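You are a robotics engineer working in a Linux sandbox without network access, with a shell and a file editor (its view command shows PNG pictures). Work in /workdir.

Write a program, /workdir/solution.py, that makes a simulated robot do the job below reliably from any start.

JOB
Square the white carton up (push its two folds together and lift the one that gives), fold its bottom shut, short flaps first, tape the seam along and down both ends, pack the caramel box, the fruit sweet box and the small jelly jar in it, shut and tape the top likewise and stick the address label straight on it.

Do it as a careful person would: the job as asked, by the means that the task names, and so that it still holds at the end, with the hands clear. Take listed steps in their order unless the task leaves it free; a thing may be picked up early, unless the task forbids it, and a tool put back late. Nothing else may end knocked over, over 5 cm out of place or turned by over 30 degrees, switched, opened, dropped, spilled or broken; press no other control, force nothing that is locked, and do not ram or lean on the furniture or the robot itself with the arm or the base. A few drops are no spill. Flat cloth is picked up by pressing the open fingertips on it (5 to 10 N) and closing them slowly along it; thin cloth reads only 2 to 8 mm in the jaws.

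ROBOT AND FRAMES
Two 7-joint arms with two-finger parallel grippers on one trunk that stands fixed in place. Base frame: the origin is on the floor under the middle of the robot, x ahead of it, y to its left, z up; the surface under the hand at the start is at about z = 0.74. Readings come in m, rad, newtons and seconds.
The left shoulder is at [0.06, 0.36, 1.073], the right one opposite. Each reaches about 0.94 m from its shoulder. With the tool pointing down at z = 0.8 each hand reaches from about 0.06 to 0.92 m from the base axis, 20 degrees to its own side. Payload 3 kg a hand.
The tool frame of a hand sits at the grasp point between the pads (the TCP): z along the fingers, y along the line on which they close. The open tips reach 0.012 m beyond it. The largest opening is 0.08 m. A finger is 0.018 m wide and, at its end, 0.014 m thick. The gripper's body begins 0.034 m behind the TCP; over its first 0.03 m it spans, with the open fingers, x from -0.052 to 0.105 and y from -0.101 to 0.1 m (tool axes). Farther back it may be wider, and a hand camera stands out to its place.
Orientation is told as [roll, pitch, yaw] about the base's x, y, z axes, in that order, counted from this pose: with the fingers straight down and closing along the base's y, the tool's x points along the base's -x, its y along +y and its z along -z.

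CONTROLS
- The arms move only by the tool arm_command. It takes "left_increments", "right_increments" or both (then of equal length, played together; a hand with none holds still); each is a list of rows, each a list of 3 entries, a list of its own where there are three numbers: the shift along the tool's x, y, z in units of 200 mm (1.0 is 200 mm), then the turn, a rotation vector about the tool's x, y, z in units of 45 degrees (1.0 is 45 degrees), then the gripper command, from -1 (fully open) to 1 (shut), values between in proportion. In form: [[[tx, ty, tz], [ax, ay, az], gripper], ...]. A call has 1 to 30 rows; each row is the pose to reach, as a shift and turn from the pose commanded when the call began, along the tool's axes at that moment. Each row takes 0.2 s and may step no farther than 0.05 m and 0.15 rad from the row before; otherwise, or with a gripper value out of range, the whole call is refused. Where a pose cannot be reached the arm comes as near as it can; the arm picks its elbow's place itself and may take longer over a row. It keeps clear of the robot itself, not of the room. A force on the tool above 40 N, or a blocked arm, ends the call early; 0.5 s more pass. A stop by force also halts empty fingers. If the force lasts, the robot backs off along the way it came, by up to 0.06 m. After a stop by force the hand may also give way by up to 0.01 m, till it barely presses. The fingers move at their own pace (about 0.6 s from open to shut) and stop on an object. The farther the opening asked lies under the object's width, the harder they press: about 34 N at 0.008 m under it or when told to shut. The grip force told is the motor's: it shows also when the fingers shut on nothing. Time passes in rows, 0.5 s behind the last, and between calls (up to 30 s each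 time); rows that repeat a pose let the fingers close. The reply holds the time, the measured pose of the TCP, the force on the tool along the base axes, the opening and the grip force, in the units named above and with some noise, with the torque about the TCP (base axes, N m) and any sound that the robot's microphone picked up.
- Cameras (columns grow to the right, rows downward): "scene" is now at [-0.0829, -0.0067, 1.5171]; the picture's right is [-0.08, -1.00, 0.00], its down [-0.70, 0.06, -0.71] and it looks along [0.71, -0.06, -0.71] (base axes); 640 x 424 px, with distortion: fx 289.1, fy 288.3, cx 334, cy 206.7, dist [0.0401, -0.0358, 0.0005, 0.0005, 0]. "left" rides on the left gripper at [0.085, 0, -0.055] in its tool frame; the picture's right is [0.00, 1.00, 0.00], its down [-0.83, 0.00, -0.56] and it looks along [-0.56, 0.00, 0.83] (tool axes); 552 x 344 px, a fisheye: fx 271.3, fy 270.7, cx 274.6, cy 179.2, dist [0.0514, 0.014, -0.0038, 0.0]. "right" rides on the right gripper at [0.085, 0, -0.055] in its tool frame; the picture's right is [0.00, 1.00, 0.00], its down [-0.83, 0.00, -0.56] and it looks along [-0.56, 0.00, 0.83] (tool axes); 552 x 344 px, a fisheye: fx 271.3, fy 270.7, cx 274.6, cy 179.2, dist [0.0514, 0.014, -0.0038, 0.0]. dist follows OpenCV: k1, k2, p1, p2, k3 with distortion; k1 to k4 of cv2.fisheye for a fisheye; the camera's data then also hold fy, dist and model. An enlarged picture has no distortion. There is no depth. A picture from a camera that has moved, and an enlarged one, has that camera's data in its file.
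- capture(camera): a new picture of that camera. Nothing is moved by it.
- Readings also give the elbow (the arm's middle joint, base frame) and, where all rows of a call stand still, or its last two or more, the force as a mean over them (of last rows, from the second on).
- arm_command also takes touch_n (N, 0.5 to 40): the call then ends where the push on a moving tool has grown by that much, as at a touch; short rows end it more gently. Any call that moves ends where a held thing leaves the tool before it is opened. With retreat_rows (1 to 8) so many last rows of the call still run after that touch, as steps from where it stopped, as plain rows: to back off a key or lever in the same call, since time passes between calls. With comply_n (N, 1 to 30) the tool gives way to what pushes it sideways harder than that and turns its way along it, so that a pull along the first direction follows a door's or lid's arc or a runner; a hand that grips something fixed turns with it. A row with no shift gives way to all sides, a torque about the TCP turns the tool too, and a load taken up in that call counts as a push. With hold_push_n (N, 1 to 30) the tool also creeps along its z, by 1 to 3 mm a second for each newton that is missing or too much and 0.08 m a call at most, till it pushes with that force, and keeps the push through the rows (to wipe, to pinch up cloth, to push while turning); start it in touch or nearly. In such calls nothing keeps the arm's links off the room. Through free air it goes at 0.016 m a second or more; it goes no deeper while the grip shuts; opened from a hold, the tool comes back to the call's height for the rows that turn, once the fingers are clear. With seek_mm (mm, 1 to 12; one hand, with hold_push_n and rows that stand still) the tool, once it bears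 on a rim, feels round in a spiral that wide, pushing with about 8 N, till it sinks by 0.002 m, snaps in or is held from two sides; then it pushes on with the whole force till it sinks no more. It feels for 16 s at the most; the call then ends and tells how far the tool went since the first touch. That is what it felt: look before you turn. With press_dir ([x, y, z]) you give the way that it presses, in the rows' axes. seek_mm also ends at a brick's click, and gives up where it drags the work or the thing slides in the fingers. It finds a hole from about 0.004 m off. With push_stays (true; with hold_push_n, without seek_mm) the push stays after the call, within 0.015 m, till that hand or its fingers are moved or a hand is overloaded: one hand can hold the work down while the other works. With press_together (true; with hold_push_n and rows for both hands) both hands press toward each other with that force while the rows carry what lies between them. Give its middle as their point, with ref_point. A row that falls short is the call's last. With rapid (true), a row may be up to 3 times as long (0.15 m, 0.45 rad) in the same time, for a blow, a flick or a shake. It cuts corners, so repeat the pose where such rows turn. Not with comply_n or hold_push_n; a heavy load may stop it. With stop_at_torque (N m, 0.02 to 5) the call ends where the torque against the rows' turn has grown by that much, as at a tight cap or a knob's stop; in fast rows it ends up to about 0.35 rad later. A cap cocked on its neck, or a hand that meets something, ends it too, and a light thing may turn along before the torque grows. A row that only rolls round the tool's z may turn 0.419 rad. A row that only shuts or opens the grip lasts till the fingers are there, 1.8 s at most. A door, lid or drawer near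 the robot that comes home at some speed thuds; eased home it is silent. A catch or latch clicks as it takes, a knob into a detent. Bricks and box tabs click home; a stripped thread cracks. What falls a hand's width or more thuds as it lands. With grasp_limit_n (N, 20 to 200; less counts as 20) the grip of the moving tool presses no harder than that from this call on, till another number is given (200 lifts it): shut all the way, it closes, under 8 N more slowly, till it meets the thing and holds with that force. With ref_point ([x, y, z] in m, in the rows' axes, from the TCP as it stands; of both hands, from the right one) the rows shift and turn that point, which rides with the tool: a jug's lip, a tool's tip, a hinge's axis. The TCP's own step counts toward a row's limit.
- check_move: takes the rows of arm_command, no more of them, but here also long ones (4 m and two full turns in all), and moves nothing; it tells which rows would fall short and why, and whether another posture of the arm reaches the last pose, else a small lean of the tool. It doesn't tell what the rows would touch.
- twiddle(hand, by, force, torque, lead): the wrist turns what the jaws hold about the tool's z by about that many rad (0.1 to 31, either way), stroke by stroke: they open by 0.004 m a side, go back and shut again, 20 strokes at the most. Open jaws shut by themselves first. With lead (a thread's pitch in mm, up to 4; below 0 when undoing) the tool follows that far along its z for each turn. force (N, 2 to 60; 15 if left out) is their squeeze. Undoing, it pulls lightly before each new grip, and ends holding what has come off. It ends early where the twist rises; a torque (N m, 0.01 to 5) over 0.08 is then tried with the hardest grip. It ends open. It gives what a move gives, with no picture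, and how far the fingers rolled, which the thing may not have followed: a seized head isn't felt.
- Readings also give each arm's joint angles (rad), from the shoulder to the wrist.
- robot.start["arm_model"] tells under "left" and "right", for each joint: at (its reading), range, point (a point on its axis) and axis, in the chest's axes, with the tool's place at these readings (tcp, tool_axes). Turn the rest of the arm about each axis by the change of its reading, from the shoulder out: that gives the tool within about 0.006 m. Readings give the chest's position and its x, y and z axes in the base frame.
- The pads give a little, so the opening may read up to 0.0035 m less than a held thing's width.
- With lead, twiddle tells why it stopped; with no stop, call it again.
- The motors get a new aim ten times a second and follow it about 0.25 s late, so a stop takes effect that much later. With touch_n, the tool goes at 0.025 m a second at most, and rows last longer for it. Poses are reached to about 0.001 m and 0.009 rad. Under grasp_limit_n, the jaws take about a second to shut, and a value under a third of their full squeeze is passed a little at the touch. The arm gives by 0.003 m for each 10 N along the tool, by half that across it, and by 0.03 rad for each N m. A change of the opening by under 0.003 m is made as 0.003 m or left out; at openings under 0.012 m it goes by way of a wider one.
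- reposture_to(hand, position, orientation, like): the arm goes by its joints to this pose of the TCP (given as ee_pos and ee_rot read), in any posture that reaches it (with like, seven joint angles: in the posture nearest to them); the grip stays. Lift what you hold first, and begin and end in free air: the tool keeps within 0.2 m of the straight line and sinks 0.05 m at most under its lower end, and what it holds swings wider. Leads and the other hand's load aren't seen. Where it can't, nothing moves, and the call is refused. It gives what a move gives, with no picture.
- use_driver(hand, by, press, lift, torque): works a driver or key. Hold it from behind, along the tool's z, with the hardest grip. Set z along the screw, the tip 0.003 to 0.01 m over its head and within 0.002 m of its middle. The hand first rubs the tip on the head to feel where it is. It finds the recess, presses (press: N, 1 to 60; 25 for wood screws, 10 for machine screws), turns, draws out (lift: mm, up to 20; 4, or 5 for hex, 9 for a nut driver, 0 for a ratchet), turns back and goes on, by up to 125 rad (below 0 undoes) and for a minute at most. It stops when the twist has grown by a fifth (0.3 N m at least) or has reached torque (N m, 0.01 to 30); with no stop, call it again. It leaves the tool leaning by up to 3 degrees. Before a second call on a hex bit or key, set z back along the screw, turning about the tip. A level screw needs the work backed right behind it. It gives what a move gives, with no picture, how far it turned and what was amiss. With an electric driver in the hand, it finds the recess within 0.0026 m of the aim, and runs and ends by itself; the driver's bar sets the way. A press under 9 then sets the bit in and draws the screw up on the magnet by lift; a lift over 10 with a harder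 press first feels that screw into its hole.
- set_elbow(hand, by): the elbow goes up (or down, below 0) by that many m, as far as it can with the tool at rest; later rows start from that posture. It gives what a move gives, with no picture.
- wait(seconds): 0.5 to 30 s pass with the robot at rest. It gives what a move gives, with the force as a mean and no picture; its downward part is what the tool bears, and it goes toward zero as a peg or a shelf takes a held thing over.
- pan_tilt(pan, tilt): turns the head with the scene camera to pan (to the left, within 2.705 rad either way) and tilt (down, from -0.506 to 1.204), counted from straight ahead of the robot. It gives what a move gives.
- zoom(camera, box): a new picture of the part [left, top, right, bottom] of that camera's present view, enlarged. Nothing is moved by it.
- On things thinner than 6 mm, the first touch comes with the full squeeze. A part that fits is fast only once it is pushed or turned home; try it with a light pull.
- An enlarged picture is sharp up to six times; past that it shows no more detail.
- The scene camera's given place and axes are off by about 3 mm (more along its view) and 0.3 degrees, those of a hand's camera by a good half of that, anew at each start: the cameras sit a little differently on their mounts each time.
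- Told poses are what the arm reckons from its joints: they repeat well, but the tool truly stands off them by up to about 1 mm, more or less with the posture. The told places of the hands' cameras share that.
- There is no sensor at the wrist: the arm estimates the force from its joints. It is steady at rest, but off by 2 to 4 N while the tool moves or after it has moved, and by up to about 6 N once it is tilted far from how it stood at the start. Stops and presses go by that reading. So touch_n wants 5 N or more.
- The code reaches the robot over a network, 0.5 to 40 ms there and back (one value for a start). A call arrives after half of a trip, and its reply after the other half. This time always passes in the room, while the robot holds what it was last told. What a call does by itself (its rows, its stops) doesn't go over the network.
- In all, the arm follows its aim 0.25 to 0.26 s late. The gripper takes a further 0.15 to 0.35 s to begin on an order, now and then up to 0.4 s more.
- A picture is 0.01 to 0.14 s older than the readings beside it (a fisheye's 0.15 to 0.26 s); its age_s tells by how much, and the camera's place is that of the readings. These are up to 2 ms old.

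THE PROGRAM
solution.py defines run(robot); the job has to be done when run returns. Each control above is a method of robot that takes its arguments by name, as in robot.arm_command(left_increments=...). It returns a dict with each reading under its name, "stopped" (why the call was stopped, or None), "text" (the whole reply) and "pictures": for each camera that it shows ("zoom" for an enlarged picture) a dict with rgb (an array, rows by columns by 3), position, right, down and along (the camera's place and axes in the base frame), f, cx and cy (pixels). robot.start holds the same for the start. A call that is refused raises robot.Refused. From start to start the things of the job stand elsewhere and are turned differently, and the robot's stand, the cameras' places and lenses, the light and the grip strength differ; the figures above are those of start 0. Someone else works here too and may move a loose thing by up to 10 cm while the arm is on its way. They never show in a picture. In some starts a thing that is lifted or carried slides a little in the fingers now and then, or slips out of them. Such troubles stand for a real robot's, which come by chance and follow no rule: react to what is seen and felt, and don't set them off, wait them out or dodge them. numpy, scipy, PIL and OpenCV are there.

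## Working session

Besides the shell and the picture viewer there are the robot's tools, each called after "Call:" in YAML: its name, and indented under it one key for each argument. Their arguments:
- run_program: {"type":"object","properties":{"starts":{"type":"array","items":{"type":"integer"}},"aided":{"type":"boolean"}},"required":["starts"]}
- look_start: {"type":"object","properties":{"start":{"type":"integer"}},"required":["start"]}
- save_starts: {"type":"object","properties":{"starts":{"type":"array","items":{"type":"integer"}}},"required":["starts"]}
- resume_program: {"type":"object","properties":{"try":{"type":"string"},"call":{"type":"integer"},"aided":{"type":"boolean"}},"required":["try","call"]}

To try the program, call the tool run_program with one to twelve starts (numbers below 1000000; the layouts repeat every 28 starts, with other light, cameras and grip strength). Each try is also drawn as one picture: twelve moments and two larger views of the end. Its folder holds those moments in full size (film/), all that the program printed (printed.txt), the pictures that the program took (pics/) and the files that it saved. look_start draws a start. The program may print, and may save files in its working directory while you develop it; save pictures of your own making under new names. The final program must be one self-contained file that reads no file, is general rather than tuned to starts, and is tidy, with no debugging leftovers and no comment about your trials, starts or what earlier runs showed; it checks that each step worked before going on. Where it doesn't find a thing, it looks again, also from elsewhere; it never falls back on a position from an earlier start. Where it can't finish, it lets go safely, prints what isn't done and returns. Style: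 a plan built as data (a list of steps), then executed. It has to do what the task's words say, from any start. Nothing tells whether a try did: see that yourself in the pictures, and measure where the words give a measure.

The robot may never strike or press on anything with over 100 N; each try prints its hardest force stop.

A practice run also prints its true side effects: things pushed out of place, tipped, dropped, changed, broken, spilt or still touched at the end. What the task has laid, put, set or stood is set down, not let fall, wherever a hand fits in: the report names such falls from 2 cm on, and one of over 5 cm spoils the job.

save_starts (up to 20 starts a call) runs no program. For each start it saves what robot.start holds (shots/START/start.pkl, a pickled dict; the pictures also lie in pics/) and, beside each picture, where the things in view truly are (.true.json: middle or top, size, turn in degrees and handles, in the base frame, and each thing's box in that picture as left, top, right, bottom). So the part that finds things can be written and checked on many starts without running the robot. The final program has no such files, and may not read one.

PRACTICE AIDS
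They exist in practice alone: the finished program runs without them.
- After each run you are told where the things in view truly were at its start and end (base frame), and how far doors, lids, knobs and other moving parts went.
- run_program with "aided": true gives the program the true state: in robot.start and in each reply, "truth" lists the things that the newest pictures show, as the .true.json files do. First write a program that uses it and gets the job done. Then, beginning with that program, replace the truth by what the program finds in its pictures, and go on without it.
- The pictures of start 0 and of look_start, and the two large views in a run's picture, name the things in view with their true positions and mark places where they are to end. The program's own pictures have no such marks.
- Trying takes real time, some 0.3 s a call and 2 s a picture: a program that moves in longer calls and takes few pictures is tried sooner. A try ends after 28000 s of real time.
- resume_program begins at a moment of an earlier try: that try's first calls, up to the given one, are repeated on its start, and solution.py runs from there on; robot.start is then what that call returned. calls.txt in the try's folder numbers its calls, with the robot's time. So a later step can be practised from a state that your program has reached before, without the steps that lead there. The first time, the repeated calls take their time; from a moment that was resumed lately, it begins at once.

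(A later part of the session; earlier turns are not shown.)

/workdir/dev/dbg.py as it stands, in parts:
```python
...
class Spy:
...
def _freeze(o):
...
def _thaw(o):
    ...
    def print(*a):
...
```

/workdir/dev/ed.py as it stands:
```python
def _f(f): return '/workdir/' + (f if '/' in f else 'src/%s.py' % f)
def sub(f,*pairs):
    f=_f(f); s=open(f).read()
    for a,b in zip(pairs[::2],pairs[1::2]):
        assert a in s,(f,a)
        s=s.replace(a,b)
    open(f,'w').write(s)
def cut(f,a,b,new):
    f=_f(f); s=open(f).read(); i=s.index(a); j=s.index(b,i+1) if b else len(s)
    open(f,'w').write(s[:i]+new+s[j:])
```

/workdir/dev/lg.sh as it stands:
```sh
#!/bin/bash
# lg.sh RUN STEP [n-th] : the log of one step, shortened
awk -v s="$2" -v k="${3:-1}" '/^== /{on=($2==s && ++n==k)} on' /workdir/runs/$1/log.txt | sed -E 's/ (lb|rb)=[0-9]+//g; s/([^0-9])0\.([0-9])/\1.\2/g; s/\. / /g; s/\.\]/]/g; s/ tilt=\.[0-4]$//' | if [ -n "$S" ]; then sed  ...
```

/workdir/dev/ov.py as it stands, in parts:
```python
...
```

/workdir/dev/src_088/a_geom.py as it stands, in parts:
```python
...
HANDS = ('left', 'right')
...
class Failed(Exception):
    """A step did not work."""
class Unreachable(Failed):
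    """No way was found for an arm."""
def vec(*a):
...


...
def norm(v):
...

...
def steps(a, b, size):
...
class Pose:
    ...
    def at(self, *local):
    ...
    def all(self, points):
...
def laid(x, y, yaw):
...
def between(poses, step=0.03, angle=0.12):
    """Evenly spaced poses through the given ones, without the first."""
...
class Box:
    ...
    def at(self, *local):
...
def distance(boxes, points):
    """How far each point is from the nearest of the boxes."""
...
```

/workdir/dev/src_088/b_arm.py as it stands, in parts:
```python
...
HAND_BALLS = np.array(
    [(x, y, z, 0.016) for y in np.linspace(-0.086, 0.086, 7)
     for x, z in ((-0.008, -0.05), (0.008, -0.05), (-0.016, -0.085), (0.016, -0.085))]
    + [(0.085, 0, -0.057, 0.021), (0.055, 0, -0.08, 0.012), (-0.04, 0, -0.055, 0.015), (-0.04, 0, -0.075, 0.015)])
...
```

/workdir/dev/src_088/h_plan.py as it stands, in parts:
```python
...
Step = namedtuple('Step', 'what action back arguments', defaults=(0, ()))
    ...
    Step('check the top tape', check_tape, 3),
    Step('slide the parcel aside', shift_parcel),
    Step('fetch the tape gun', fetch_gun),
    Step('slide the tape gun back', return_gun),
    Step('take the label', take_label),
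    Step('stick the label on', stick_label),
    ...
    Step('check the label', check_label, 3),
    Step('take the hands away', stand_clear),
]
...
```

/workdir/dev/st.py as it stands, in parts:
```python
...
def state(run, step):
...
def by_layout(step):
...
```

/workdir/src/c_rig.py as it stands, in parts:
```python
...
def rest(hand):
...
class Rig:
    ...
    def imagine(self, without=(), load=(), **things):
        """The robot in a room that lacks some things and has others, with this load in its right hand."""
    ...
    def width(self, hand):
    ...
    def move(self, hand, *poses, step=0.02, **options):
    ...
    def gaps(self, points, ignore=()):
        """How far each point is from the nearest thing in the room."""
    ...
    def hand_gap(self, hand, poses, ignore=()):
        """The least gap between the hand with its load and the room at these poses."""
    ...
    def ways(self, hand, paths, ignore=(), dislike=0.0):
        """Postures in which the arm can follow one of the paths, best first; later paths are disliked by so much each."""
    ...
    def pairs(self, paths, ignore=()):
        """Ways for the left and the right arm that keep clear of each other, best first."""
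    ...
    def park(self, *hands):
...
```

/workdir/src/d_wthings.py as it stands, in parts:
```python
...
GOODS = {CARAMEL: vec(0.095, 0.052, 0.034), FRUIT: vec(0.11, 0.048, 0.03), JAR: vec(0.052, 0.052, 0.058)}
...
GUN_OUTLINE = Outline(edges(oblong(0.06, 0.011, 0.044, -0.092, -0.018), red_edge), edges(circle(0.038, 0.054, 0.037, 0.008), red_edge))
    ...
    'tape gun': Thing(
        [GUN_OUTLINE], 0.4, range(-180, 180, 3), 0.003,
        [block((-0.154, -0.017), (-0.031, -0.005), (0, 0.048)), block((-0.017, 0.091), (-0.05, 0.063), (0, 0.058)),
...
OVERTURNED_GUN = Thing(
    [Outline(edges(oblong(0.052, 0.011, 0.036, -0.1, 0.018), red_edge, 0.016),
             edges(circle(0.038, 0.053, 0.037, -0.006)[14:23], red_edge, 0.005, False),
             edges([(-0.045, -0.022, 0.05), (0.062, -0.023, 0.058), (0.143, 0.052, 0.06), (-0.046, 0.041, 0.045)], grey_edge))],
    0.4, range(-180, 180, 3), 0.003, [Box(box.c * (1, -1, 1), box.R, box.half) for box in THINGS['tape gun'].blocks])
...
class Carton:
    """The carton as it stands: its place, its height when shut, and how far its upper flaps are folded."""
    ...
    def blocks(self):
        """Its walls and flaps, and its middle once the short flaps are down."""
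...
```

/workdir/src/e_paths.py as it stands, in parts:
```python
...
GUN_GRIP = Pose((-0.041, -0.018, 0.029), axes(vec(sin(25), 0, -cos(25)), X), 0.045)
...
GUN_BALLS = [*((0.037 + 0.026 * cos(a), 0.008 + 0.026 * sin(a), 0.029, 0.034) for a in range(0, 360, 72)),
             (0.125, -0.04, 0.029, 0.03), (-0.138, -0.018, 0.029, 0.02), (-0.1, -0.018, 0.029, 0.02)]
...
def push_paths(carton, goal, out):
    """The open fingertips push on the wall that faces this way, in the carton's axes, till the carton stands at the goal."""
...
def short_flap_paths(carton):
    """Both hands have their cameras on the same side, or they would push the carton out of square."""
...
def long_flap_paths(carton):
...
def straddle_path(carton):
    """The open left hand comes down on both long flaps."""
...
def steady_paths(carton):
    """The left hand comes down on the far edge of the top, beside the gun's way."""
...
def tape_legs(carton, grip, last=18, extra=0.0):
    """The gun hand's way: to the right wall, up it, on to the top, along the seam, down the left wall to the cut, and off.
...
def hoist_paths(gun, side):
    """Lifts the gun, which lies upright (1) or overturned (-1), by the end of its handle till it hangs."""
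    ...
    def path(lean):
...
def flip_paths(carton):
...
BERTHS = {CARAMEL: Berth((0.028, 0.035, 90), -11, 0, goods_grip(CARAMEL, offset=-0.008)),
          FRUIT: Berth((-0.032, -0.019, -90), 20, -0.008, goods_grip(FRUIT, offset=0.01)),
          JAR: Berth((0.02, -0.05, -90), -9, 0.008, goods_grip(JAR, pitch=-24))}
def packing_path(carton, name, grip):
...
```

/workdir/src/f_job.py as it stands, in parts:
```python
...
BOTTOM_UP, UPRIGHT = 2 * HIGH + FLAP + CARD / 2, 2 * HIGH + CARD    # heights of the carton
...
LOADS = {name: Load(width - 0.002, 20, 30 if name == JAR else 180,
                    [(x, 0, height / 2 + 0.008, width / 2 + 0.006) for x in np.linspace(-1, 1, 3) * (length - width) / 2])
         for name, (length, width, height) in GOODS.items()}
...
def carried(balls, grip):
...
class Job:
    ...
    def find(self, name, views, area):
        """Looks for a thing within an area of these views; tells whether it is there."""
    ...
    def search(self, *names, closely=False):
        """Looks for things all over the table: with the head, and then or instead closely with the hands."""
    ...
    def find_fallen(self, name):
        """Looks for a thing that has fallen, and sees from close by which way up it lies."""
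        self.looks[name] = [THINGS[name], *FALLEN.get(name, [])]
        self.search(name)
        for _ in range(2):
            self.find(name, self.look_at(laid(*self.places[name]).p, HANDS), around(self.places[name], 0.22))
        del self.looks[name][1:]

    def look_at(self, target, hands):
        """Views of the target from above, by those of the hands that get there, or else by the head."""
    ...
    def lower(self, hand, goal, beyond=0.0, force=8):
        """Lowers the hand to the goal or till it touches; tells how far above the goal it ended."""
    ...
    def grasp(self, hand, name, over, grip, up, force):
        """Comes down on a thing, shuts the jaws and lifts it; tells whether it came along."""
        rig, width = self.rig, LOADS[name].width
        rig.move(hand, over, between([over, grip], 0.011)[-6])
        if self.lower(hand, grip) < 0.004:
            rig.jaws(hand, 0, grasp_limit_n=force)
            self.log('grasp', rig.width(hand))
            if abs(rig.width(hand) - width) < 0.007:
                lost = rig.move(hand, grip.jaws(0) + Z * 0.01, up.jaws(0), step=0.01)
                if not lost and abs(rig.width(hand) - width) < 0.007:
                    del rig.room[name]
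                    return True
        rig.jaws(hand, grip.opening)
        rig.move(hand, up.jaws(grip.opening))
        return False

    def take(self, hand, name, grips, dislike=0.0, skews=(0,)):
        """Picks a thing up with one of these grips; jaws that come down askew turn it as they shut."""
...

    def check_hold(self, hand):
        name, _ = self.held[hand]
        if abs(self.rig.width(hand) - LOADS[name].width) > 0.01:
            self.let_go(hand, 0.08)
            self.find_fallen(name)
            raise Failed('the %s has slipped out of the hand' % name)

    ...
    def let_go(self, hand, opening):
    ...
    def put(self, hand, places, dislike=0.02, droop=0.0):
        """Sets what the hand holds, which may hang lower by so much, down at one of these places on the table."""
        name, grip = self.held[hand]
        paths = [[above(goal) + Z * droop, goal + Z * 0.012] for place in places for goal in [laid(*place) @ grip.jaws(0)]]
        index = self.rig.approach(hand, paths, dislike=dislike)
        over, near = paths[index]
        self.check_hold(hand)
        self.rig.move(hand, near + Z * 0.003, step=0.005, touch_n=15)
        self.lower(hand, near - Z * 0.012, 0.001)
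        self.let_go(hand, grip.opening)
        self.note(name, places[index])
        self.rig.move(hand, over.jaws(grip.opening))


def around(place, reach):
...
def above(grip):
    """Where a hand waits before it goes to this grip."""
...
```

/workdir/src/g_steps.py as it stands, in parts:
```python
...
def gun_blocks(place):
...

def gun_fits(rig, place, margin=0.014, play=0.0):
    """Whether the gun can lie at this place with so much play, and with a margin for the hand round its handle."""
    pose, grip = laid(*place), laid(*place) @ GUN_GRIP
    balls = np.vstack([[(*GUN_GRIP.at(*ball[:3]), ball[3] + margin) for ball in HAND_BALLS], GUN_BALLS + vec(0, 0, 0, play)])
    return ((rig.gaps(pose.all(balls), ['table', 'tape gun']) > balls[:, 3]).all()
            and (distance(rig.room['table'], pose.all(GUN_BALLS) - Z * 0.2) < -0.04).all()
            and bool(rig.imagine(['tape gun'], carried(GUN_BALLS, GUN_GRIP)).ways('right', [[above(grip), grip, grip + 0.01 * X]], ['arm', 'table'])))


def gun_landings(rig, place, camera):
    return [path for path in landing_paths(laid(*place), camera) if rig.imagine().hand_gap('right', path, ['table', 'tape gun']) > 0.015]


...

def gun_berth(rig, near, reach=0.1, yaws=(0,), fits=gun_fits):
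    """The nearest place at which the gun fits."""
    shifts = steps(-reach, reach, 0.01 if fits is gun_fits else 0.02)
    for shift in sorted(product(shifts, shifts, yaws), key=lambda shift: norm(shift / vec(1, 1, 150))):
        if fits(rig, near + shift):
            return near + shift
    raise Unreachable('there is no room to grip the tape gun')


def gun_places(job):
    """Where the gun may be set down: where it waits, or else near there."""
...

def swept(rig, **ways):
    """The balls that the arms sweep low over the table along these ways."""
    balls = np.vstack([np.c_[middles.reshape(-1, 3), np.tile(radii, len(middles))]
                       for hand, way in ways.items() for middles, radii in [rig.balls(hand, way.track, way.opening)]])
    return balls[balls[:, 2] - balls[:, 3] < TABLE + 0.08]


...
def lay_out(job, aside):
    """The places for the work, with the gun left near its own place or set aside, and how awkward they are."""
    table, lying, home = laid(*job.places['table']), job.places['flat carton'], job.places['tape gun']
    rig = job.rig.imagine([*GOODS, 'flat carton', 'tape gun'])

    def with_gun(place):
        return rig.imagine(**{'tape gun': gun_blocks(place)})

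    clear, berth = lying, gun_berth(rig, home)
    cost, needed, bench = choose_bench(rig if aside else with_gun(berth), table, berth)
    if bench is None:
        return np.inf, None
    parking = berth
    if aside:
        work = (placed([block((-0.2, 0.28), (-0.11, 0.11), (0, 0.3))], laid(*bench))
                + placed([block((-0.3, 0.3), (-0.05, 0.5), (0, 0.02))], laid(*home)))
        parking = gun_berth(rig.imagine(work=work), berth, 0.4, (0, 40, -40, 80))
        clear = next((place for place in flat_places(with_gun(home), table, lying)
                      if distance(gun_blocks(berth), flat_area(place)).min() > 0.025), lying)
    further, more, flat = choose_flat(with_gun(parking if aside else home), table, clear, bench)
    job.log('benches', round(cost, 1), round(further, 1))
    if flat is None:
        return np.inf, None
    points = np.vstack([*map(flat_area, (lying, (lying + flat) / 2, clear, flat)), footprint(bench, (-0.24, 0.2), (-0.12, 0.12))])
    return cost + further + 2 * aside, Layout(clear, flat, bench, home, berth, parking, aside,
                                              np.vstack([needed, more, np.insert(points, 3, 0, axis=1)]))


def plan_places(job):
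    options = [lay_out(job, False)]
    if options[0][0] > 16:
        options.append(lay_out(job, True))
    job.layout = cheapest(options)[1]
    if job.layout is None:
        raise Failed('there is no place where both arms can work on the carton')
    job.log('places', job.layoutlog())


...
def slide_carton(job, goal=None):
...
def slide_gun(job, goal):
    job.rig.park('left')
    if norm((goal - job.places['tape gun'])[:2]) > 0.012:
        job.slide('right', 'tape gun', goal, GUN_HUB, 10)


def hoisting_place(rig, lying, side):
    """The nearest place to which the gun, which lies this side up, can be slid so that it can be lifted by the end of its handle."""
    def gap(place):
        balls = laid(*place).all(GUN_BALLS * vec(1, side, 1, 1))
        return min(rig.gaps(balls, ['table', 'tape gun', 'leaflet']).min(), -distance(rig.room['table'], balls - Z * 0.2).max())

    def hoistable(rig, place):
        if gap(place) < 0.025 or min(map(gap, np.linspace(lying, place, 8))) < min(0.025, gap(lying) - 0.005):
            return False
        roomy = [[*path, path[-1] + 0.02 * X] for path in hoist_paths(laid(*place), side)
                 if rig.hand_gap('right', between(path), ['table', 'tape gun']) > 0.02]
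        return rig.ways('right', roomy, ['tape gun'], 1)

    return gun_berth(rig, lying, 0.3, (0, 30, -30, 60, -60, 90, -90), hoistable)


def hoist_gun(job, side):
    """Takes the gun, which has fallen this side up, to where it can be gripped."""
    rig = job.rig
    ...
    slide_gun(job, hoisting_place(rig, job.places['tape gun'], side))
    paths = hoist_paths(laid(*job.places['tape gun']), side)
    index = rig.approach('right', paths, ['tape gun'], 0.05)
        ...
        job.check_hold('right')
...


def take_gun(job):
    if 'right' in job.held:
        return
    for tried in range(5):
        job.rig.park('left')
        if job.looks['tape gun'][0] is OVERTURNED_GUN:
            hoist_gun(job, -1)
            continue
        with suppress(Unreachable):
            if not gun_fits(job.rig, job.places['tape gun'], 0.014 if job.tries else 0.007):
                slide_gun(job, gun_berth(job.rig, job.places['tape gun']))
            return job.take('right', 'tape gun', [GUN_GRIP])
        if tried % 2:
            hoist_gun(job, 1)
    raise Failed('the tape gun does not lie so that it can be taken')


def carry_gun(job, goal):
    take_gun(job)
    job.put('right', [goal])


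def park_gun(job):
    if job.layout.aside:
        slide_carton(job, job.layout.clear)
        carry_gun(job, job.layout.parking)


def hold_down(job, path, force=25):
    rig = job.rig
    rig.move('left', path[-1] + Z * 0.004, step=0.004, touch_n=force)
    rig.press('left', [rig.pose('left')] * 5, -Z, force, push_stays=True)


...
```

```bash
cd /workdir && rm -rf dev/src_092 && cp -r src dev/src_092 && cat > /tmp/e.py <<'E'
exec(open('/workdir/dev/ed.py').read())
sub('h_plan', """    Step('slide the parcel aside', shift_parcel),
    Step('fetch the tape gun', fetch_gun),
    Step('slide the tape gun back', return_gun),
""", "", """    Step('take the hands away',""", """    Step('slide the parcel aside', shift_parcel),
    Step('fetch the tape gun', fetch_gun, 1),
    Step('slide the tape gun back', return_gun),
    Step('take the hands away',""")
cut('g_steps', "def gun_fits(", "def gun_landings(", '''def gun_fits(rig, place, margin=0.014, play=0.015):
    """Whether the gun can lie at this place with so much play, and with a margin for the hand round its handle."""
    pose, grip = laid(*place), laid(*place) @ GUN_GRIP
    balls = np.vstack([[(*GUN_GRIP.at(*ball[:3]), ball[3] + margin) for ball in HAND_BALLS], GUN_BALLS + vec(0, 0, 0, play)])
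    return ((rig.gaps(pose.all(balls), ['table', 'tape gun']) > balls[:, 3]).all()
            and (distance(rig.room['table'], pose.all(GUN_BALLS) - Z * 0.2) < -0.04).all()
            and bool(rig.imagine(['tape gun'], carried(GUN_BALLS, GUN_GRIP)).ways('right', [[above(grip), grip, grip + 0.01 * X]], ['arm', 'table'])))


def gun_gap(rig, place, side):
    """How far the gun, which lies upright (1) or overturned (-1), is from other things and from the table's edge."""
    balls = laid(*place).all(GUN_BALLS * vec(1, side, 1, 1))
    return min(rig.gaps(balls, ['table', 'tape gun', 'leaflet']).min(), -distance(rig.room['table'], balls - Z * 0.2).max())


def gun_hoists(rig, place, side):
    """Whether the gun can be lifted from this place by the end of its handle."""
    roomy = ([*path, path[-1] + 0.02 * X] for path in hoist_paths(laid(*place), side)
             if rig.hand_gap('right', between(path), ['table', 'tape gun']) > 0.02)
    return gun_gap(rig, place, side) > 0.025 and bool(rig.ways('right', roomy, ['tape gun'], 1))


''')
cut('g_steps', "def gun_berth(", "def swept(", '''def places_round(near, reach, yaws=(0,)):
    """Places round this one, the nearest first."""
    shifts = np.union1d(steps(-reach, reach, 0.02).round(2), steps(-0.05, 0.05, 0.01).round(2))
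    return [near + shift for shift in sorted(product(shifts, shifts, yaws), key=lambda shift: norm(shift / vec(1, 1, 150)))]


def gun_berth(places, suits):
    for place in filter(suits, places):
        return place
    raise Unreachable('there is no room to grip the tape gun')


''')
sub('g_steps', "clear, berth = lying, gun_berth(rig, home)", "clear, berth = lying, gun_berth(places_round(home, 0.1), partial(gun_fits, rig))",
 "parking = gun_berth(rig.imagine(work=work), berth, 0.4, (0, 40, -40, 80))", "parking = gun_berth(places_round(berth, 0.4, (0, 40, -40, 80)), partial(gun_fits, rig.imagine(work=work)))")
cut('g_steps', "def hoisting_place(", "    paths = hoist_paths(laid(*job.places['tape gun']), side)", '''def free_gun(job, side, suits):
    """Slides the gun, which lies this side up, to the nearest place that suits."""
    rig, lying = job.rig, job.places['tape gun']
    least = min(0.025, gun_gap(rig, lying, side) - 0.005)
    slide_gun(job, gun_berth((place for place in places_round(lying, 0.3, (0, 30, -30, 60, -60, 90, -90))
                              if all(gun_gap(rig, passed, side) > least for passed in np.linspace(place, lying, 8))), suits))


def hoist_gun(job, side):
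    """Takes the gun, which has fallen this side up, to where it can be gripped."""
    rig = job.rig
    goal = gun_berth(places_round(vec(0.65, -0.3, 0), 0.32, (0, 20, 40, -40, 80)), partial(gun_lands, rig))
    free_gun(job, side, partial(gun_hoists, rig, side=side))
''')
cut('g_steps', "def take_gun(", "def hold_down(", '''def take_gun(job):
    if 'right' in job.held:
        return
    rig, more = job.rig, 0.007 * job.tries
    for tried in range(5):
        rig.park('left')
        if job.looks['tape gun'][0] is OVERTURNED_GUN:
            hoist_gun(job, -1)
            continue
        with suppress(Unreachable):
            if not gun_fits(rig, job.places['tape gun'], 0.007 + more, 2 * more):
                free_gun(job, 1, partial(gun_fits, rig, margin=0.014 + more, play=0.007 + 2 * more))
            return job.take('right', 'tape gun', [GUN_GRIP])
        if tried % 2:
            hoist_gun(job, 1)
    raise Failed('the tape gun does not lie so that it can be taken')


def lay_gun(job, near, droop=0.0):
    """Sets the gun down as near this place as it fits."""
    job.rig.park('left')
    places = filter(partial(gun_fits, job.rig, play=0.014 + 0.02 * job.tries), places_round(near, 0.3, (0, -20, 20)))
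    job.put('right', list(islice(places, 0, 21, 5)), 5, droop)


def park_gun(job):
    if job.layout.aside:
        slide_carton(job, job.layout.clear)
        take_gun(job)
        lay_gun(job, job.layout.parking)


''')
sub('g_steps', """        rig.park('left')
        job.put('right', gun_places(job), droop=0.12)
""", """        lay_gun(job, job.layout.parking, 0.12)
""", """    job.rig.park('left')
    if 'right' in job.held:
        job.put('right', gun_places(job), 5)
""", """    if 'right' in job.held:
        lay_gun(job, job.layout.parking)
""", """    if job.layout.aside:
        carry_gun(job, job.layout.berth)
""", """    if norm((job.places['tape gun'] - job.layout.berth) / (1, 1, 250)) > 0.06:
        take_gun(job)
        lay_gun(job, job.layout.berth)
""")
sub('f_job', """        self.search(name)
        for _ in range(2):
            self.find(name, self.look_at(laid(*self.places[name]).p, HANDS), around(self.places[name], 0.22))
""", """        for closely in (False, True):
            self.search(name, closely=closely)
            if all(self.find(name, self.look_at(laid(*self.places[name]).p, HANDS), around(self.places[name], 0.22)) for _ in range(2)):
                break
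""", """        rig.move(hand, over, between([over, grip], 0.011)[-6])
        if self.lower(hand, grip) < 0.004:
""", """        rig.move(hand, over)
        if not rig.move(hand, between([over, grip], 0.011)[-6], step=0.005, touch_n=12) and self.lower(hand, grip) < 0.004:
""", """    def check_hold(self, hand):
        name, _ = self.held[hand]
        if abs(self.rig.width(hand) - LOADS[name].width) > 0.01:
            self.let_go(hand, 0.08)
""", """    def has_lost(self, hand):
        return abs(self.rig.width(hand) - LOADS[self.held[hand][0]].width) > 0.01

    def check_hold(self, hand):
        name, _ = self.held[hand]
        if self.has_lost(hand):
            self.let_go(hand, 0.08)
""", """        self.lower(hand, near - Z * 0.012, 0.001)
        self.let_go(hand, grip.opening)
""", """        if self.has_lost(hand) or self.lower(hand, near - Z * 0.012, 0.001) > 0.008 + 0.004 * self.tries + droop:
            self.rig.move(hand, over)
            raise Failed('the %s has not come down on the table as it should' % name)
        self.let_go(hand, grip.opening)
""")
sub('d_wthings', "[GUN_OUTLINE], 0.4,", "[GUN_OUTLINE], 0.45,")
E
python3 /tmp/e.py; sed -n 1,30p src/a_geom.py; cat dev/t_plan.py; grep -h "find tape gun" runs/084*/log.txt runs/089_start7[79]/log.txt | cut -c1-80 | head -40
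```

```text
from collections import namedtuple
from contextlib import suppress
from copy import copy
from itertools import islice, product

import cv2
import numpy as np
from scipy import ndimage
from scipy.optimize import least_squares
from scipy.spatial.transform import Rotation

# ---------------------------------------------------------------- geometry

X, Y, Z = np.eye(3)
TABLE = 0.74
HANDS = ('left', 'right')
SIDE = {'left': -1, 'right': 1}
DOWN = np.diag([-1.0, 1.0, -1.0])


class Failed(Exception):
    """A step did not work."""


class Unreachable(Failed):
    """No way was found for an arm."""


def vec(*a):
    return np.array(a, float)
exec(open('/workdir/dev/fake.py').read())
L=pickle.load(open('/workdir/dev/layouts.pkl','rb'))
def mkjob(s):
    job=Job(Fake())
    for n,p in L[s].items(): job.note({'gun':'tape gun'}.get(n,n),p)
    job.gun_home=job.places['tape gun']; return job
if __name__=='__main__':
  for s in map(int,sys.argv[1:]):
    job=mkjob(s); fails=[]; out=[]
    job.log=lambda *a: fails.append('%d%s'%(a[3],'bu'[a[2]<0.15])) if a[0]=='bench' else out.append(' '.join(str(np.round(x,2)) for x in a[1:4]))
    t=time.time()
    try: plan_places(job)
    except Failed as e: out.append(str(e))
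    print(s,*out,'berth',(gun_berth(job,['flat carton'])-job.gun_home)[:2].round(2),{f:fails.count(f) for f in set(fails)},'%.0fs'%(time.time()-t),flush=True)
  find tape gun [  0.839  -0.143 -60.354] 0.54 0.63 
  find tape gun [  0.843  -0.144 -61.09 ] 0.55 0.67 ERR 1,0/-1.1
  find tape gun [  0.843  -0.144 -60.708] 0.54 0.66 ERR 1,-0/-0.7
  find tape gun [  0.842  -0.147 -61.248] 0.65 0.70 ERR 0,-3/-1.2
  find tape gun [  0.802  -0.247 -59.885] 0.89 0.76 ERR -1,-1/-0.9
  find tape gun [ 0.65  -0.301  1.729] 0.90 0.70 ERR -5,3/2.7
  find tape gun [ 0.653 -0.301 -1.362] 0.74 0.70 ERR -2,3/-0.4
  find tape gun [ 0.653 -0.299 -1.31 ] 0.75 0.70 ERR -2,5/-0.3
  find tape gun [ 0.655 -0.304 -0.758] 0.82 0.89 ERR 0,-0/0.2
  find tape gun [ 0.737 -0.105  8.481] 0.84 0.82 ERR -2,6/0.5
  find tape gun [ 0.738 -0.112  8.372] 0.58 0.91 ERR -1,-1/0.4
  find tape gun [ 0.718 -0.046  8.403] 0.57 0.91 ERR -2,-1/-0.6
  find tape gun [ 0.719 -0.041  8.762] 0.85 0.86 ERR -1,4/-0.2
  find tape gun [ 0.726 -0.086 10.502] 0.88 0.70 ERR -2,3/2.5
  find tape gun [ 0.727 -0.091  8.926] 0.86 0.78 ERR -1,-2/0.9
  find tape gun [ 0.726 -0.091  8.464] 0.82 0.85 ERR -2,-2/0.5
  find tape gun [ 0.727 -0.09   8.367] 0.58 0.91 ERR -1,-1/0.4
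  find tape gun [ 0.726 -0.042  8.726] 0.56 0.91 ERR -1,-2/-0.3
  find tape gun [ 0.727 -0.037  8.932] 0.87 0.86 ERR -0,3/-0.1
  find tape gun [ 0.908 -0.252  8.331] 0.89 0.86 ERR -1,3/0.3
  find tape gun [ 0.908 -0.253  8.241] 0.89 0.86 ERR -1,3/0.2
  find tape gun [   0.985   -0.223 -106.253] 0.67 0.85 ERR -1,-1/0.7
  find tape gun [   0.985   -0.222 -105.059] 0.65 0.87 ERR -1,0/1.9
  find tape gun [   0.986   -0.222 -105.322] 0.64 0.85 ERR -0,0/1.7
  find tape gun [ 0.801 -0.167  2.854] 0.90 0.78 ERR -5,-3/-0.1
  find tape gun [ 0.806 -0.164  3.238] 0.86 0.95 ERR 0,0/0.2
  find tape gun [ 0.802 -0.157  3.158] 0.88 0.93 ERR 0,1/0.2
```

```bash
cd /workdir && cat > /tmp/e.py <<'E'
exec(open('/workdir/dev/ed.py').read())
sub('a_geom', "from itertools", "from functools import partial\nfrom itertools")
sub('g_steps', "    if norm((job.places['tape gun'] - job.layout.berth) / (1, 1, 250)) > 0.06:", "    if norm((job.places['tape gun'] - job.layout.berth) / (1, 1, 250)) > 0.06 or job.looks['tape gun'][0] is OVERTURNED_GUN:")
E
python3 /tmp/e.py; cat > dev/t_plan.py <<'E'
exec(open('/workdir/dev/st.py').read())
R=by_layout(2)
for s in map(int,sys.argv[1:]):
    job=state(R[s],1); old=state(R[s],2).layout; t=time.time()
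    try: plan_places(job)
    except Failed as e: print(s,R[s],e); continue
    l=job.layout
    print(s,R[s],'bench',l.bench.round(2),'berth',(l.berth-l.home)[:2].round(2),(l.parking-l.berth).round(2) if l.aside else '', '| was', '' if norm(old.bench-l.bench)<.005 else old.bench.round(2), '' if norm(old.berth-l.berth)<.005 else (old.berth-old.home)[:2].round(2),(old.parking-old.berth).round(2) if old.aside else '','%.0fs'%(time.time()-t),flush=True)
    pickle.dump(_freeze(l),open('/tmp/lay%d.pkl'%s,'wb'))
E
export OMP_NUM_THREADS=1; (python3 dev/t_plan.py $(seq 0 2 27) > /tmp/o1 2>&1 & python3 dev/t_plan.py $(seq 1 2 27) > /tmp/o2 2>&1; wait); cat /tmp/o1 /tmp/o2 | sort -n | tr -s ' '; cat dev/dry.py dev/dry_stubs.py
```

```text
0 092_start84 bench [ 0.6 0.05 -57. ] berth [-0.02 0.02] | was 12s
1 092_start85 bench [ 0.6 0.04 -57. ] berth [-0.03 0.06] [ 0.22 -0.18 0. ] | was [ 0.2 -0.16 0. ] 19s
2 092_start86 bench [ 0.59 0.05 -57. ] berth [0. 0.06] [ 0.18 -0.2 0. ] | was [ 0.16 -0.2 0. ] 23s
3 092_start87 bench [ 0.58 0.04 -57. ] berth [0. 0.06] [ 0.18 -0.18 0. ] | was [ 0.16 -0.17 0. ] 19s
4 092_start88 bench [ 0.69 0.1 -53. ] berth [0. 0.] [ 0.02 -0.3 0. ] | was [ 0.02 -0.29 0. ] 83s
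5 092_start89 bench [ 0.63 0.1 -49. ] berth [-0.01 0.03] [ 0.2 -0.24 0. ] | was [ 0.21 -0.22 0. ] 62s
6 092_start90 bench [ 0.57 0.02 -57. ] berth [0. 0.01] | was 19s
7 092_start91 bench [ 0.64 0.11 -53. ] berth [0.01 0.02] | was 33s
8 092_start92 bench [ 0.6 0.07 -53. ] berth [0.05 0.06] | was [ 0.6 0.09 -53. ] [0. 0.07] 45s
9 092_start93 bench [ 0.58 0.03 -57. ] berth [0.02 0.04] | was 19s
10 092_start94 bench [ 0.61 0.06 -53. ] berth [0.02 0.03] | was 19s
11 088_start67 bench [ 0.58 0.04 -53. ] berth [0. 0.01] [ 0.12 -0.16 0. ] | was [ 0.12 -0.16 0. ] 21s
12 088_start68 bench [ 0.63 0.07 -53. ] berth [-0.02 0.06] [ 0.16 -0.26 0. ] | was [ 0.16 -0.24 0. ] 48s
13 088_start69 bench [ 0.61 0.1 -53. ] berth [0. 0.08] | was [0. 0.07] 30s
14 088_start70 bench [ 0.59 0.04 -57. ] berth [0.04 0.06] | was [ 0.57 0.04 -53. ] [0. 0.07] 26s
15 089_start71 bench [ 0.67 0.04 -57. ] berth [0.02 0.06] | was 36s
16 089_start72 bench [ 0.6 0.05 -57. ] berth [0. 0.] | was [ 0.59 0.02 -57. ] 12s
17 089_start73 bench [ 0.69 0.05 -53. ] berth [0. 0.04] | was 54s
18 089_start74 bench [ 0.69 0.09 -53. ] berth [0.02 0.03] | was 60s
19 089_start75 bench [ 0.62 0.1 -49. ] berth [-0.03 0.06] | was 38s
20 089_start76 bench [ 0.59 0.04 -57. ] berth [0. 0.] | was 19s
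21 089_start77 bench [ 0.59 0.06 -53. ] berth [-0.02 0.06] [ 0.14 -0.26 0. ] | was [ 0.19 -0.21 0. ] 30s
22 089_start78 bench [ 0.6 0.05 -57. ] berth [0.04 0.06] | was [0. 0.07] 12s
23 089_start79 bench [ 0.6 0.09 -57. ] berth [0. 0.01] | was 32s
24 089_start80 bench [ 0.62 0.03 -57. ] berth [0.03 0.06] | was [ 0.62 0.05 -57. ] 18s
25 089_start81 bench [ 0.6 0.11 -49. ] berth [0. 0.] | was 45s
26 089_start82 bench [ 0.63 0.08 -57. ] berth [0. 0.06] [ 0.14 -0.26 0. ] | was [ 0.64 0.06 -53. ] [ 0.14 -0.25 0. ] 27s
27 092_start83 bench [ 0.64 0.07 -53. ] berth [0. 0.01] | was 18s
# kinematic dry run with perfect perception: python3 dev/dry.py layouts...
exec(open('/workdir/dev/st.py').read())
class Dry:
    Refused = KeyError
    def __init__(s):
        s.q = {'left': vec(0.113, -0.248, 0.145, 2.403, 0.044, 0.983, 0.229), 'right': vec(0.257, 0.113, 0.099, 2.033, -0.014, 0.995, 0.361)}; s.w = {h: 0.08 for h in HANDS}; s.n = 0; s.tag = ''; s.now = {}; s.G = 21; s.trav = 0; s.tilt = 0
    def wait(s, **k):
        s.n += 1; r = {'stopped': None, 'text': ''}
        for h in HANDS:
            p = tool_pose(h, s.q[h])
            r.update({h + '_joint angles': s.q[h], h + '_grip_width': s.w[h], h + '_ee_pos': p.p, h + '_ee_rot': Rotation.from_matrix(p.R @ DOWN).as_euler('xyz'), h + '_ft_force': np.zeros(3), h + '_torque': np.zeros(3), h + '_grasp_force': s.G})
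        return r
    def check_move(s, **k): return {'text': ''}
    def reposture_to(s, hand, like, **k):
        s.trav += norm((s.q[hand] - like)[:6]); s.q[hand] = np.array(like)
        if s.job.rig.load[hand]: s.tilt = max(s.tilt, np.degrees(np.arccos(-0.9999 * tool_pose(hand, s.q[hand]).R[2, 2])))
        return s.wait()
    def arm_command(s, **k):
        for h in HANDS:
            rows = k.get(h + '_increments')
            if rows:
                if s.tag == 'open the carton' and k.get('touch_n') == 8: rows = rows[:len(rows) * 3 // 4]
                if s.tag == 'open the carton' and k.get('hold_push_n', 0) > 17: rows = [[np.array(t) + np.array(k['press_dir']) * 0.015, a, g] for t, a, g in rows]
                p = last = tool_pose(h, s.q[h]); P = [p @ Pose(np.array(t) * 0.2, Rotation.from_rotvec(np.array(a) * 45, degrees=True).as_matrix()) for t, a, g in rows]
                for x in P:
                    if norm(x.p - last.p) > 0.05 or Rotation.from_matrix(last.R.T @ x.R).magnitude() > 0.15: s.out.append('ROW!%s' % s.tag)
                    last = x
                tr, miss = follow(h, P, s.q[h][None]); s.q[h] = tr[0, -1]
                if miss[0] > 0.004: s.out.append('MISS %s %s %.3f' % (s.tag, h, miss[0]))
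                w = (1 - rows[-1][2]) * 0.04
                if w > 0: s.w[h] = w
                elif 'grasp_limit_n' in k:
                    near = [n for n in LOADS if n in s.job.rig.room and distance(s.job.rig.room[n], p.p[None])[0] < 0.005]
                    s.w[h] = LOADS[near[0]].width if near else 0.003
        return s.wait()
Rig.view = lambda s, *a: s.views.setdefault(a[0])
def fit(views, model, guess, *a): return np.array(guess, float), 1.0
def _find(job, name, *a): job.note(name, job.places.get(name, job.truth[name])); return True
Job.find = _find
for n in ('gunlog', 'labellog', 'goodslog', 'stucklog'): setattr(Job, n, lambda j: '')
exec(open('/workdir/dev/dry_stubs.py').read())
def dry(s, last=99):
    r = Dry(); job = r.job = Job(r); job.truth = {{'gun': 'tape gun'}.get(n, n): p for n, p in L[s % 28].items()}; out = r.out = []
    if s >= 28:
        g = np.random.default_rng(s); job.truth = {n: p + g.normal(0, 1, 3) * (0.004, 0.004, 0.7) for n, p in job.truth.items()}
    job.log = lambda *a: out.append(' '.join(' '.join(map(str, a[1:])).split()).replace('[ ', '[').replace('. ', ' ').replace('.]', ']')) if a[0] in os.environ.get('TAGS', 'poised').split() else out.append(a[1][0].upper()) if a[0] == 'spots' else None
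    t = time.time(); r.G = 21 + 10 * (s % 2)
    for step in PLAN[:last + 1]:
        r.tag = step.what; t1 = time.time()
        if step.action.__name__ in SKIP: continue
        try: step.action(job, *step.arguments)
        except Failed as e: out.append('FAILED %s: %s %s' % (step.what, e, [f.name for f in _tb.extract_tb(e.__traceback__)][2:6])); break
        if time.time() - t1 > 15: out.append('(%s %.0fs)' % (step.what[:9], time.time() - t1))
    print(s, *out, '#%d %.0frad %.0fdeg %.0fs' % (r.n, r.trav, r.tilt, time.time() - t), flush=True)
    return job
if __name__ == '__main__':
    for s in map(int, sys.argv[1:]): dry(s, int(os.environ.get('LAST', 99)))
SKIP = []
def taped(view, carton, line): return np.array([len(line) > 12])
def bear(job, aimed, pose, way, face): job.rig.play({'right': between([aimed, pose])}, aimed); return pose, 0
```

```bash
cd /workdir && cat > /tmp/e.py <<'E'
exec(open('/workdir/dev/ed.py').read())
sub('g_steps', "steps(-0.05, 0.05, 0.01)", "steps(-0.1, 0.1, 0.01)",
"parking = gun_berth(places_round(berth, 0.4, (0, 40, -40, 80)), partial(gun_fits, rig.imagine(work=work)))",
"parking = gun_berth(places_round(berth - 0.35 * Y, 0.3, (0, 40, -40)), partial(gun_fits, rig.imagine(work=work), margin=0.03, play=0.03))")
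sub('dev/t_plan.py', "(l.parking-l.berth).round(2)", "l.parking.round(2)", "(old.parking-old.berth).round(2)", "old.parking.round(2)", "'| was',", "'feeder',job.places['label'].round(2),'| was',")
E
python3 /tmp/e.py; export OMP_NUM_THREADS=1; (python3 dev/t_plan.py 1 2 3 4 8 14 22 > /tmp/o1 2>&1 & python3 dev/t_plan.py 5 11 12 21 26 13 24 > /tmp/o2 2>&1; wait); cat /tmp/o1 /tmp/o2 | sort -n | tr -s ' '
```

```text
1 092_start85 bench [ 0.6 0.04 -57. ] berth [-0.03 0.06] [ 0.76 -0.48 12.84] feeder [ 0.66 -0.32 12.79] | was [ 0.91 -0.27 12.84] 19s
2 092_start86 bench [ 0.59 0.05 -57. ] berth [0. 0.06] [ 0.73 -0.45 2.98] feeder [ 0.63 -0.27 5.06] | was [ 0.89 -0.27 2.98] 23s
3 092_start87 bench [ 0.58 0.04 -57. ] berth [0. 0.06] [ 0.71 -0.5 5.44] feeder [ 0.61 -0.33 8.69] | was [ 0.86 -0.29 5.44] 19s
4 092_start88 there is no room to grip the tape gun
5 092_start89 bench [ 0.63 0.1 -49. ] berth [-0.01 0.03] [ 0.93 -0.34 14.63] feeder [ 0.72 -0.22 14.63] | was [ 0.94 -0.23 14.63] 61s
8 092_start92 bench [ 0.6 0.09 -53. ] berth [0. 0.07] feeder [ 0.56 -0.42 -1.75] | was 30s
11 088_start67 bench [ 0.58 0.04 -53. ] berth [0. 0.01] [ 0.76 -0.49 1.3 ] feeder [ 0.55 -0.35 -6.36] | was [ 0.81 -0.31 1.3 ] 21s
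12 088_start68 bench [ 0.63 0.07 -53. ] berth [-0.02 0.06] [ 0.79 -0.38 11.96] feeder [ 0.68 -0.22 11.94] | was [ 0.91 -0.24 11.96] 45s
13 088_start69 bench [ 0.61 0.1 -57. ] berth [0. 0.07] feeder [ 0.62 -0.42 1. ] | was [ 0.61 0.1 -53. ] 27s
14 088_start70 bench [ 0.57 0.04 -53. ] berth [0. 0.07] feeder [ 0.5 -0.45 -5.9 ] | was 30s
21 089_start77 bench [ 0.59 0.06 -53. ] berth [-0.02 0.06] [ 0.74 -0.43 8.48] feeder [ 0.65 -0.25 8.77] | was [ 0.91 -0.26 8.48] 27s
22 089_start78 bench [ 0.6 0.05 -57. ] berth [0. 0.07] feeder [ 0.53 -0.46 -8.9 ] | was 11s
24 089_start80 bench [ 0.62 0.03 -57. ] berth [0.03 0.06] feeder [ 0.48 -0.6 -12.2 ] | was [ 0.62 0.05 -57. ] 16s
26 089_start82 bench [ 0.63 0.08 -57. ] berth [0. 0.06] [ 0.83 -0.49 7.53] feeder [ 0.72 -0.33 11.87] | was [ 0.64 0.06 -53. ] [ 0.95 -0.36 7.53] 25s
```

```bash
cd /workdir && cat > /tmp/e.py <<'E'
exec(open('/workdir/dev/ed.py').read())
sub('g_steps', "parking = gun_berth(places_round(berth - 0.35 * Y, 0.3, (0, 40, -40)), partial(gun_fits, rig.imagine(work=work), margin=0.03, play=0.03))",
"parking = gun_berth(places_round(berth + (0.04, -0.38, 0), 0.3, (0, 40, -40)), partial(gun_fits, rig.imagine(work=work)))",
"""    if options[0][0] > 16:
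        options.append(lay_out(job, True))
""", """    if options[0][0] > 16:
        with suppress(Unreachable):
            options.append(lay_out(job, True))
""")
E
python3 /tmp/e.py; export OMP_NUM_THREADS=1; (python3 dev/t_plan.py 1 2 3 4 21 > /tmp/o1 2>&1 & python3 dev/t_plan.py 5 11 12 26 > /tmp/o2 2>&1; wait); cat /tmp/o1 /tmp/o2 | sort -n | tr -s ' '
cat > dev/t_tol.py <<'E'
# which stages become infeasible when the carton stands a little off its bench
exec(open('/workdir/dev/st.py').read())
R=by_layout(2)
def stages(place):
    gun=carried(GUN_BALLS,GUN_GRIP); out={}
    for h,t in ((BOTTOM_UP,'b'),(UPRIGHT,'u')):
        bare,half,shut=(Carton(place,h,*f) for f in ((0,0),(90,0),(90,90)))
        legs=tape_legs(shut,GUN_GRIP,26)
        out['short'+t]=(bare,[],short_flap_paths(bare)); out['long'+t]=(half,[],long_flap_paths(half))
        out['tape'+t]=(shut,gun,{'left':[p[1:] for p in steady_paths(shut)],'right':[sum(legs,[])]})
        out['strad'+t]=(shut,gun,{'left':[straddle_path(shut)],'right':[sum(legs[:3],[])]})
        if t=='b': out['flip']=(shut,[],flip_paths(shut))
        else:
            for n in GOODS: out['pack'+n[0]]=(bare,[],{'left':[packing_path(bare,n,BERTHS[n].grip)],'right':[[rest('right')]]})
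    return out
ONLY=os.environ.get('ONLY','')
D=float(os.environ.get('D',0.02))
for s in map(int,sys.argv[1:]):
    job=state(R[s],2); l=_thaw(pickle.load(open('/tmp/lay%d.pkl'%s,'rb'))); t=time.time()
    rig=job.rig.imagine([*GOODS,'flat carton'],**{'tape gun':gun_blocks(l.parking)}); bad={}
    for nm,d in (('+x',(D,0,0)),('-x',(-D,0,0)),('+y',(0,D,0)),('-y',(0,-D,0)),('+a',(0,0,250*D)),('-a',(0,0,-250*D))):
        for k,(c,load,paths) in stages(l.bench+d).items():
            if ONLY in k and not rig.imagine(['tape gun'] if load else [],load,carton=c.blocks()).pairs(paths,['carton']): bad.setdefault(k,[]).append(nm)
    print(s,l.bench.round(2),' '.join(k+':'+''.join(v) for k,v in bad.items()),'%.0fs'%(time.time()-t),flush=True)
E
(python3 dev/t_tol.py $(seq 0 2 27) > /tmp/o1 2>&1 & python3 dev/t_tol.py $(seq 1 2 27) > /tmp/o2 2>&1; wait); cat /tmp/o1 /tmp/o2 | sort -n | tr -s ' '
```

```text
1 092_start85 bench [ 0.6 0.04 -57. ] berth [-0.03 0.06] [ 0.76 -0.49 12.84] feeder [ 0.66 -0.32 12.79] | was [ 0.91 -0.27 12.84] 17s
2 092_start86 bench [ 0.59 0.05 -57. ] berth [0. 0.06] [ 0.77 -0.45 2.98] feeder [ 0.63 -0.27 5.06] | was [ 0.89 -0.27 2.98] 21s
3 092_start87 bench [ 0.58 0.04 -57. ] berth [0. 0.06] [ 0.74 -0.5 5.44] feeder [ 0.61 -0.33 8.69] | was [ 0.86 -0.29 5.44] 18s
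4 092_start88 bench [ 0.69 0.1 -53. ] berth [0. 0.] [ 0.95 -0.47 -0.6 ] feeder [ 0.75 -0.34 5.07] | was [ 0.95 -0.41 -0.6 ] 75s
5 092_start89 bench [ 0.63 0.1 -49. ] berth [-0.01 0.03] [ 0.81 -0.36 14.63] feeder [ 0.72 -0.22 14.63] | was [ 0.94 -0.23 14.63] 58s
11 088_start67 bench [ 0.58 0.04 -53. ] berth [0. 0.01] [ 0.74 -0.49 1.3 ] feeder [ 0.55 -0.35 -6.36] | was [ 0.81 -0.31 1.3 ] 20s
12 088_start68 bench [ 0.63 0.07 -53. ] berth [-0.02 0.06] [ 0.79 -0.38 11.96] feeder [ 0.68 -0.22 11.94] | was [ 0.91 -0.24 11.96] 45s
21 089_start77 bench [ 0.59 0.06 -53. ] berth [-0.02 0.06] [ 0.76 -0.43 8.48] feeder [ 0.65 -0.25 8.77] | was [ 0.91 -0.26 8.48] 27s
26 089_start82 bench [ 0.63 0.08 -57. ] berth [0. 0.06] [ 0.85 -0.49 7.53] feeder [ 0.72 -0.33 11.87] | was [ 0.64 0.06 -53. ] [ 0.95 -0.36 7.53] 24s
Still running in the background as job /tmp/bash_jobs.1000/8331ba0461ab (pid 17950).
```

```bash
cat /tmp/o1 /tmp/o2 | sort -n | tr -s ' '
```

```text
0 [ 0.6 0.05 -57. ] 36s
1 [ 0.6 0.04 -57. ] 35s
2 [ 0.59 0.05 -57. ] 35s
3 [ 0.58 0.04 -57. ] 36s
4 [ 0.69 0.1 -53. ] shortb:+x+y+a shortu:+x+a 26s
5 [ 0.63 0.1 -49. ] 31s
6 [ 0.57 0.02 -57. ] 37s
7 [ 0.64 0.11 -53. ] 32s
8 [ 0.6 0.09 -53. ] tapeb:-x 35s
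9 [ 0.58 0.03 -57. ] 36s
10 [ 0.61 0.06 -53. ] flip:-y-a 34s
11 [ 0.58 0.04 -53. ] 36s
12 [ 0.63 0.07 -53. ] flip:-a 31s
13 [ 0.61 0.1 -57. ] flip:-y 35s
14 [ 0.57 0.04 -53. ] flip:-y 36s
15 [ 0.67 0.04 -57. ] 29s
16 [ 0.6 0.05 -57. ] 37s
17 [ 0.69 0.05 -53. ] 27s
18 [ 0.69 0.09 -53. ] shortb:+x+a shortu:+x+a 28s
19 [ 0.62 0.1 -49. ] flip:-y 34s
20 [ 0.59 0.04 -57. ] 37s
21 [ 0.59 0.06 -53. ] 36s
22 [ 0.6 0.05 -57. ] 36s
23 [ 0.6 0.09 -57. ] flip:+x-y+a 35s
24 [ 0.62 0.03 -57. ] 34s
25 [ 0.6 0.11 -49. ] tapeb:-x flip:-y 34s
26 [ 0.63 0.08 -57. ] 33s
27 [ 0.64 0.07 -53. ] 31s
```

```bash
cd /workdir && cat > dev/t_push.py <<'E'
exec(open('/workdir/dev/st.py').read())
R=by_layout(2)
for s in map(int,sys.argv[1:]):
    job=state(R[s],2); l=_thaw(pickle.load(open('/tmp/lay%d.pkl'%s,'rb'))); t=time.time(); out=[]
    for tag,args in (('b',(BOTTOM_UP,0,0)),('u',(UPRIGHT,0,0)),('p',(UPRIGHT,90,90))):
        for nm,o in (('R',X),('L',-X),('far',Y),('near',-Y)):
            for D in (0.02,0.08):
                c=Carton(l.bench+laid(*l.bench).R@o*D,*args)
                rig=job.rig.imagine([*GOODS,'flat carton'],**{'tape gun':gun_blocks(l.parking)},carton=c.blocks())
                paths=push_paths(c,l.bench,o)
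                if not any(rig.ways(h,paths,['arm','carton','pushed'],1) for h in HANDS): out.append('%s:%s%d'%(tag,nm,100*D))
    print(s,l.bench.round(2),*out,'%.0fs'%(time.time()-t),flush=True)
E
export OMP_NUM_THREADS=1; (python3 dev/t_push.py $(seq 0 2 27) > /tmp/o1 2>&1 & python3 dev/t_push.py $(seq 1 2 27) > /tmp/o2 2>&1; wait); cat /tmp/o1 /tmp/o2 | sort -n | tr -s ' ' | grep ':'; grep -h "pushed" runs/08[789]*/log.txt runs/092*/log.txt | wc -l;  W=150 dev/lg.sh 092_start88 19 | head
```

```text
0 [ 0.6 0.05 -57. ] b:far8 u:R8 2s
1 [ 0.6 0.04 -57. ] b:far8 2s
2 [ 0.59 0.05 -57. ] b:far8 2s
3 [ 0.58 0.04 -57. ] b:far8 2s
4 [ 0.69 0.1 -53. ] b:far2 b:far8 u:R8 u:far2 u:far8 p:R8 p:far8 2s
5 [ 0.63 0.1 -49. ] b:R8 u:R2 u:R8 2s
6 [ 0.57 0.02 -57. ] b:far8 2s
7 [ 0.64 0.11 -53. ] b:far8 u:R8 u:far8 2s
8 [ 0.6 0.09 -53. ] u:R8 2s
9 [ 0.58 0.03 -57. ] b:far8 2s
10 [ 0.61 0.06 -53. ] u:R8 2s
11 [ 0.58 0.04 -53. ] b:far8 2s
12 [ 0.63 0.07 -53. ] b:R8 b:far8 u:R8 u:far8 2s
13 [ 0.61 0.1 -57. ] b:far8 u:R8 2s
15 [ 0.67 0.04 -57. ] b:far2 b:far8 u:far2 u:far8 p:far8 2s
16 [ 0.6 0.05 -57. ] b:far8 2s
17 [ 0.69 0.05 -53. ] b:far2 b:far8 u:far2 u:far8 p:far8 2s
18 [ 0.69 0.09 -53. ] b:far2 b:far8 u:R8 u:far2 u:far8 p:R8 p:far8 2s
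19 [ 0.62 0.1 -49. ] u:R8 2s
20 [ 0.59 0.04 -57. ] b:far8 2s
22 [ 0.6 0.05 -57. ] b:far8 u:R8 2s
23 [ 0.6 0.09 -57. ] b:far8 u:R8 2s
24 [ 0.62 0.03 -57. ] b:far8 u:far8 2s
25 [ 0.6 0.11 -49. ] b:far8 u:R8 2s
26 [ 0.63 0.08 -57. ] b:far8 u:far8 2s
27 [ 0.64 0.07 -53. ] b:far8 u:R8 u:far8 2s
21
== 19 fold the short top flaps #358 t=814 real 1294
#364 sight [.706 .099] [-52.9 .9 1.8 2.8 3.1 2 ] .86 ERR -1,-2/-.5 th=89.2 c=[.707 .101 .795] yaw=-52.4
FAILED 19 #364 the arms find no way there together ['close_in', 'approach_both']
```

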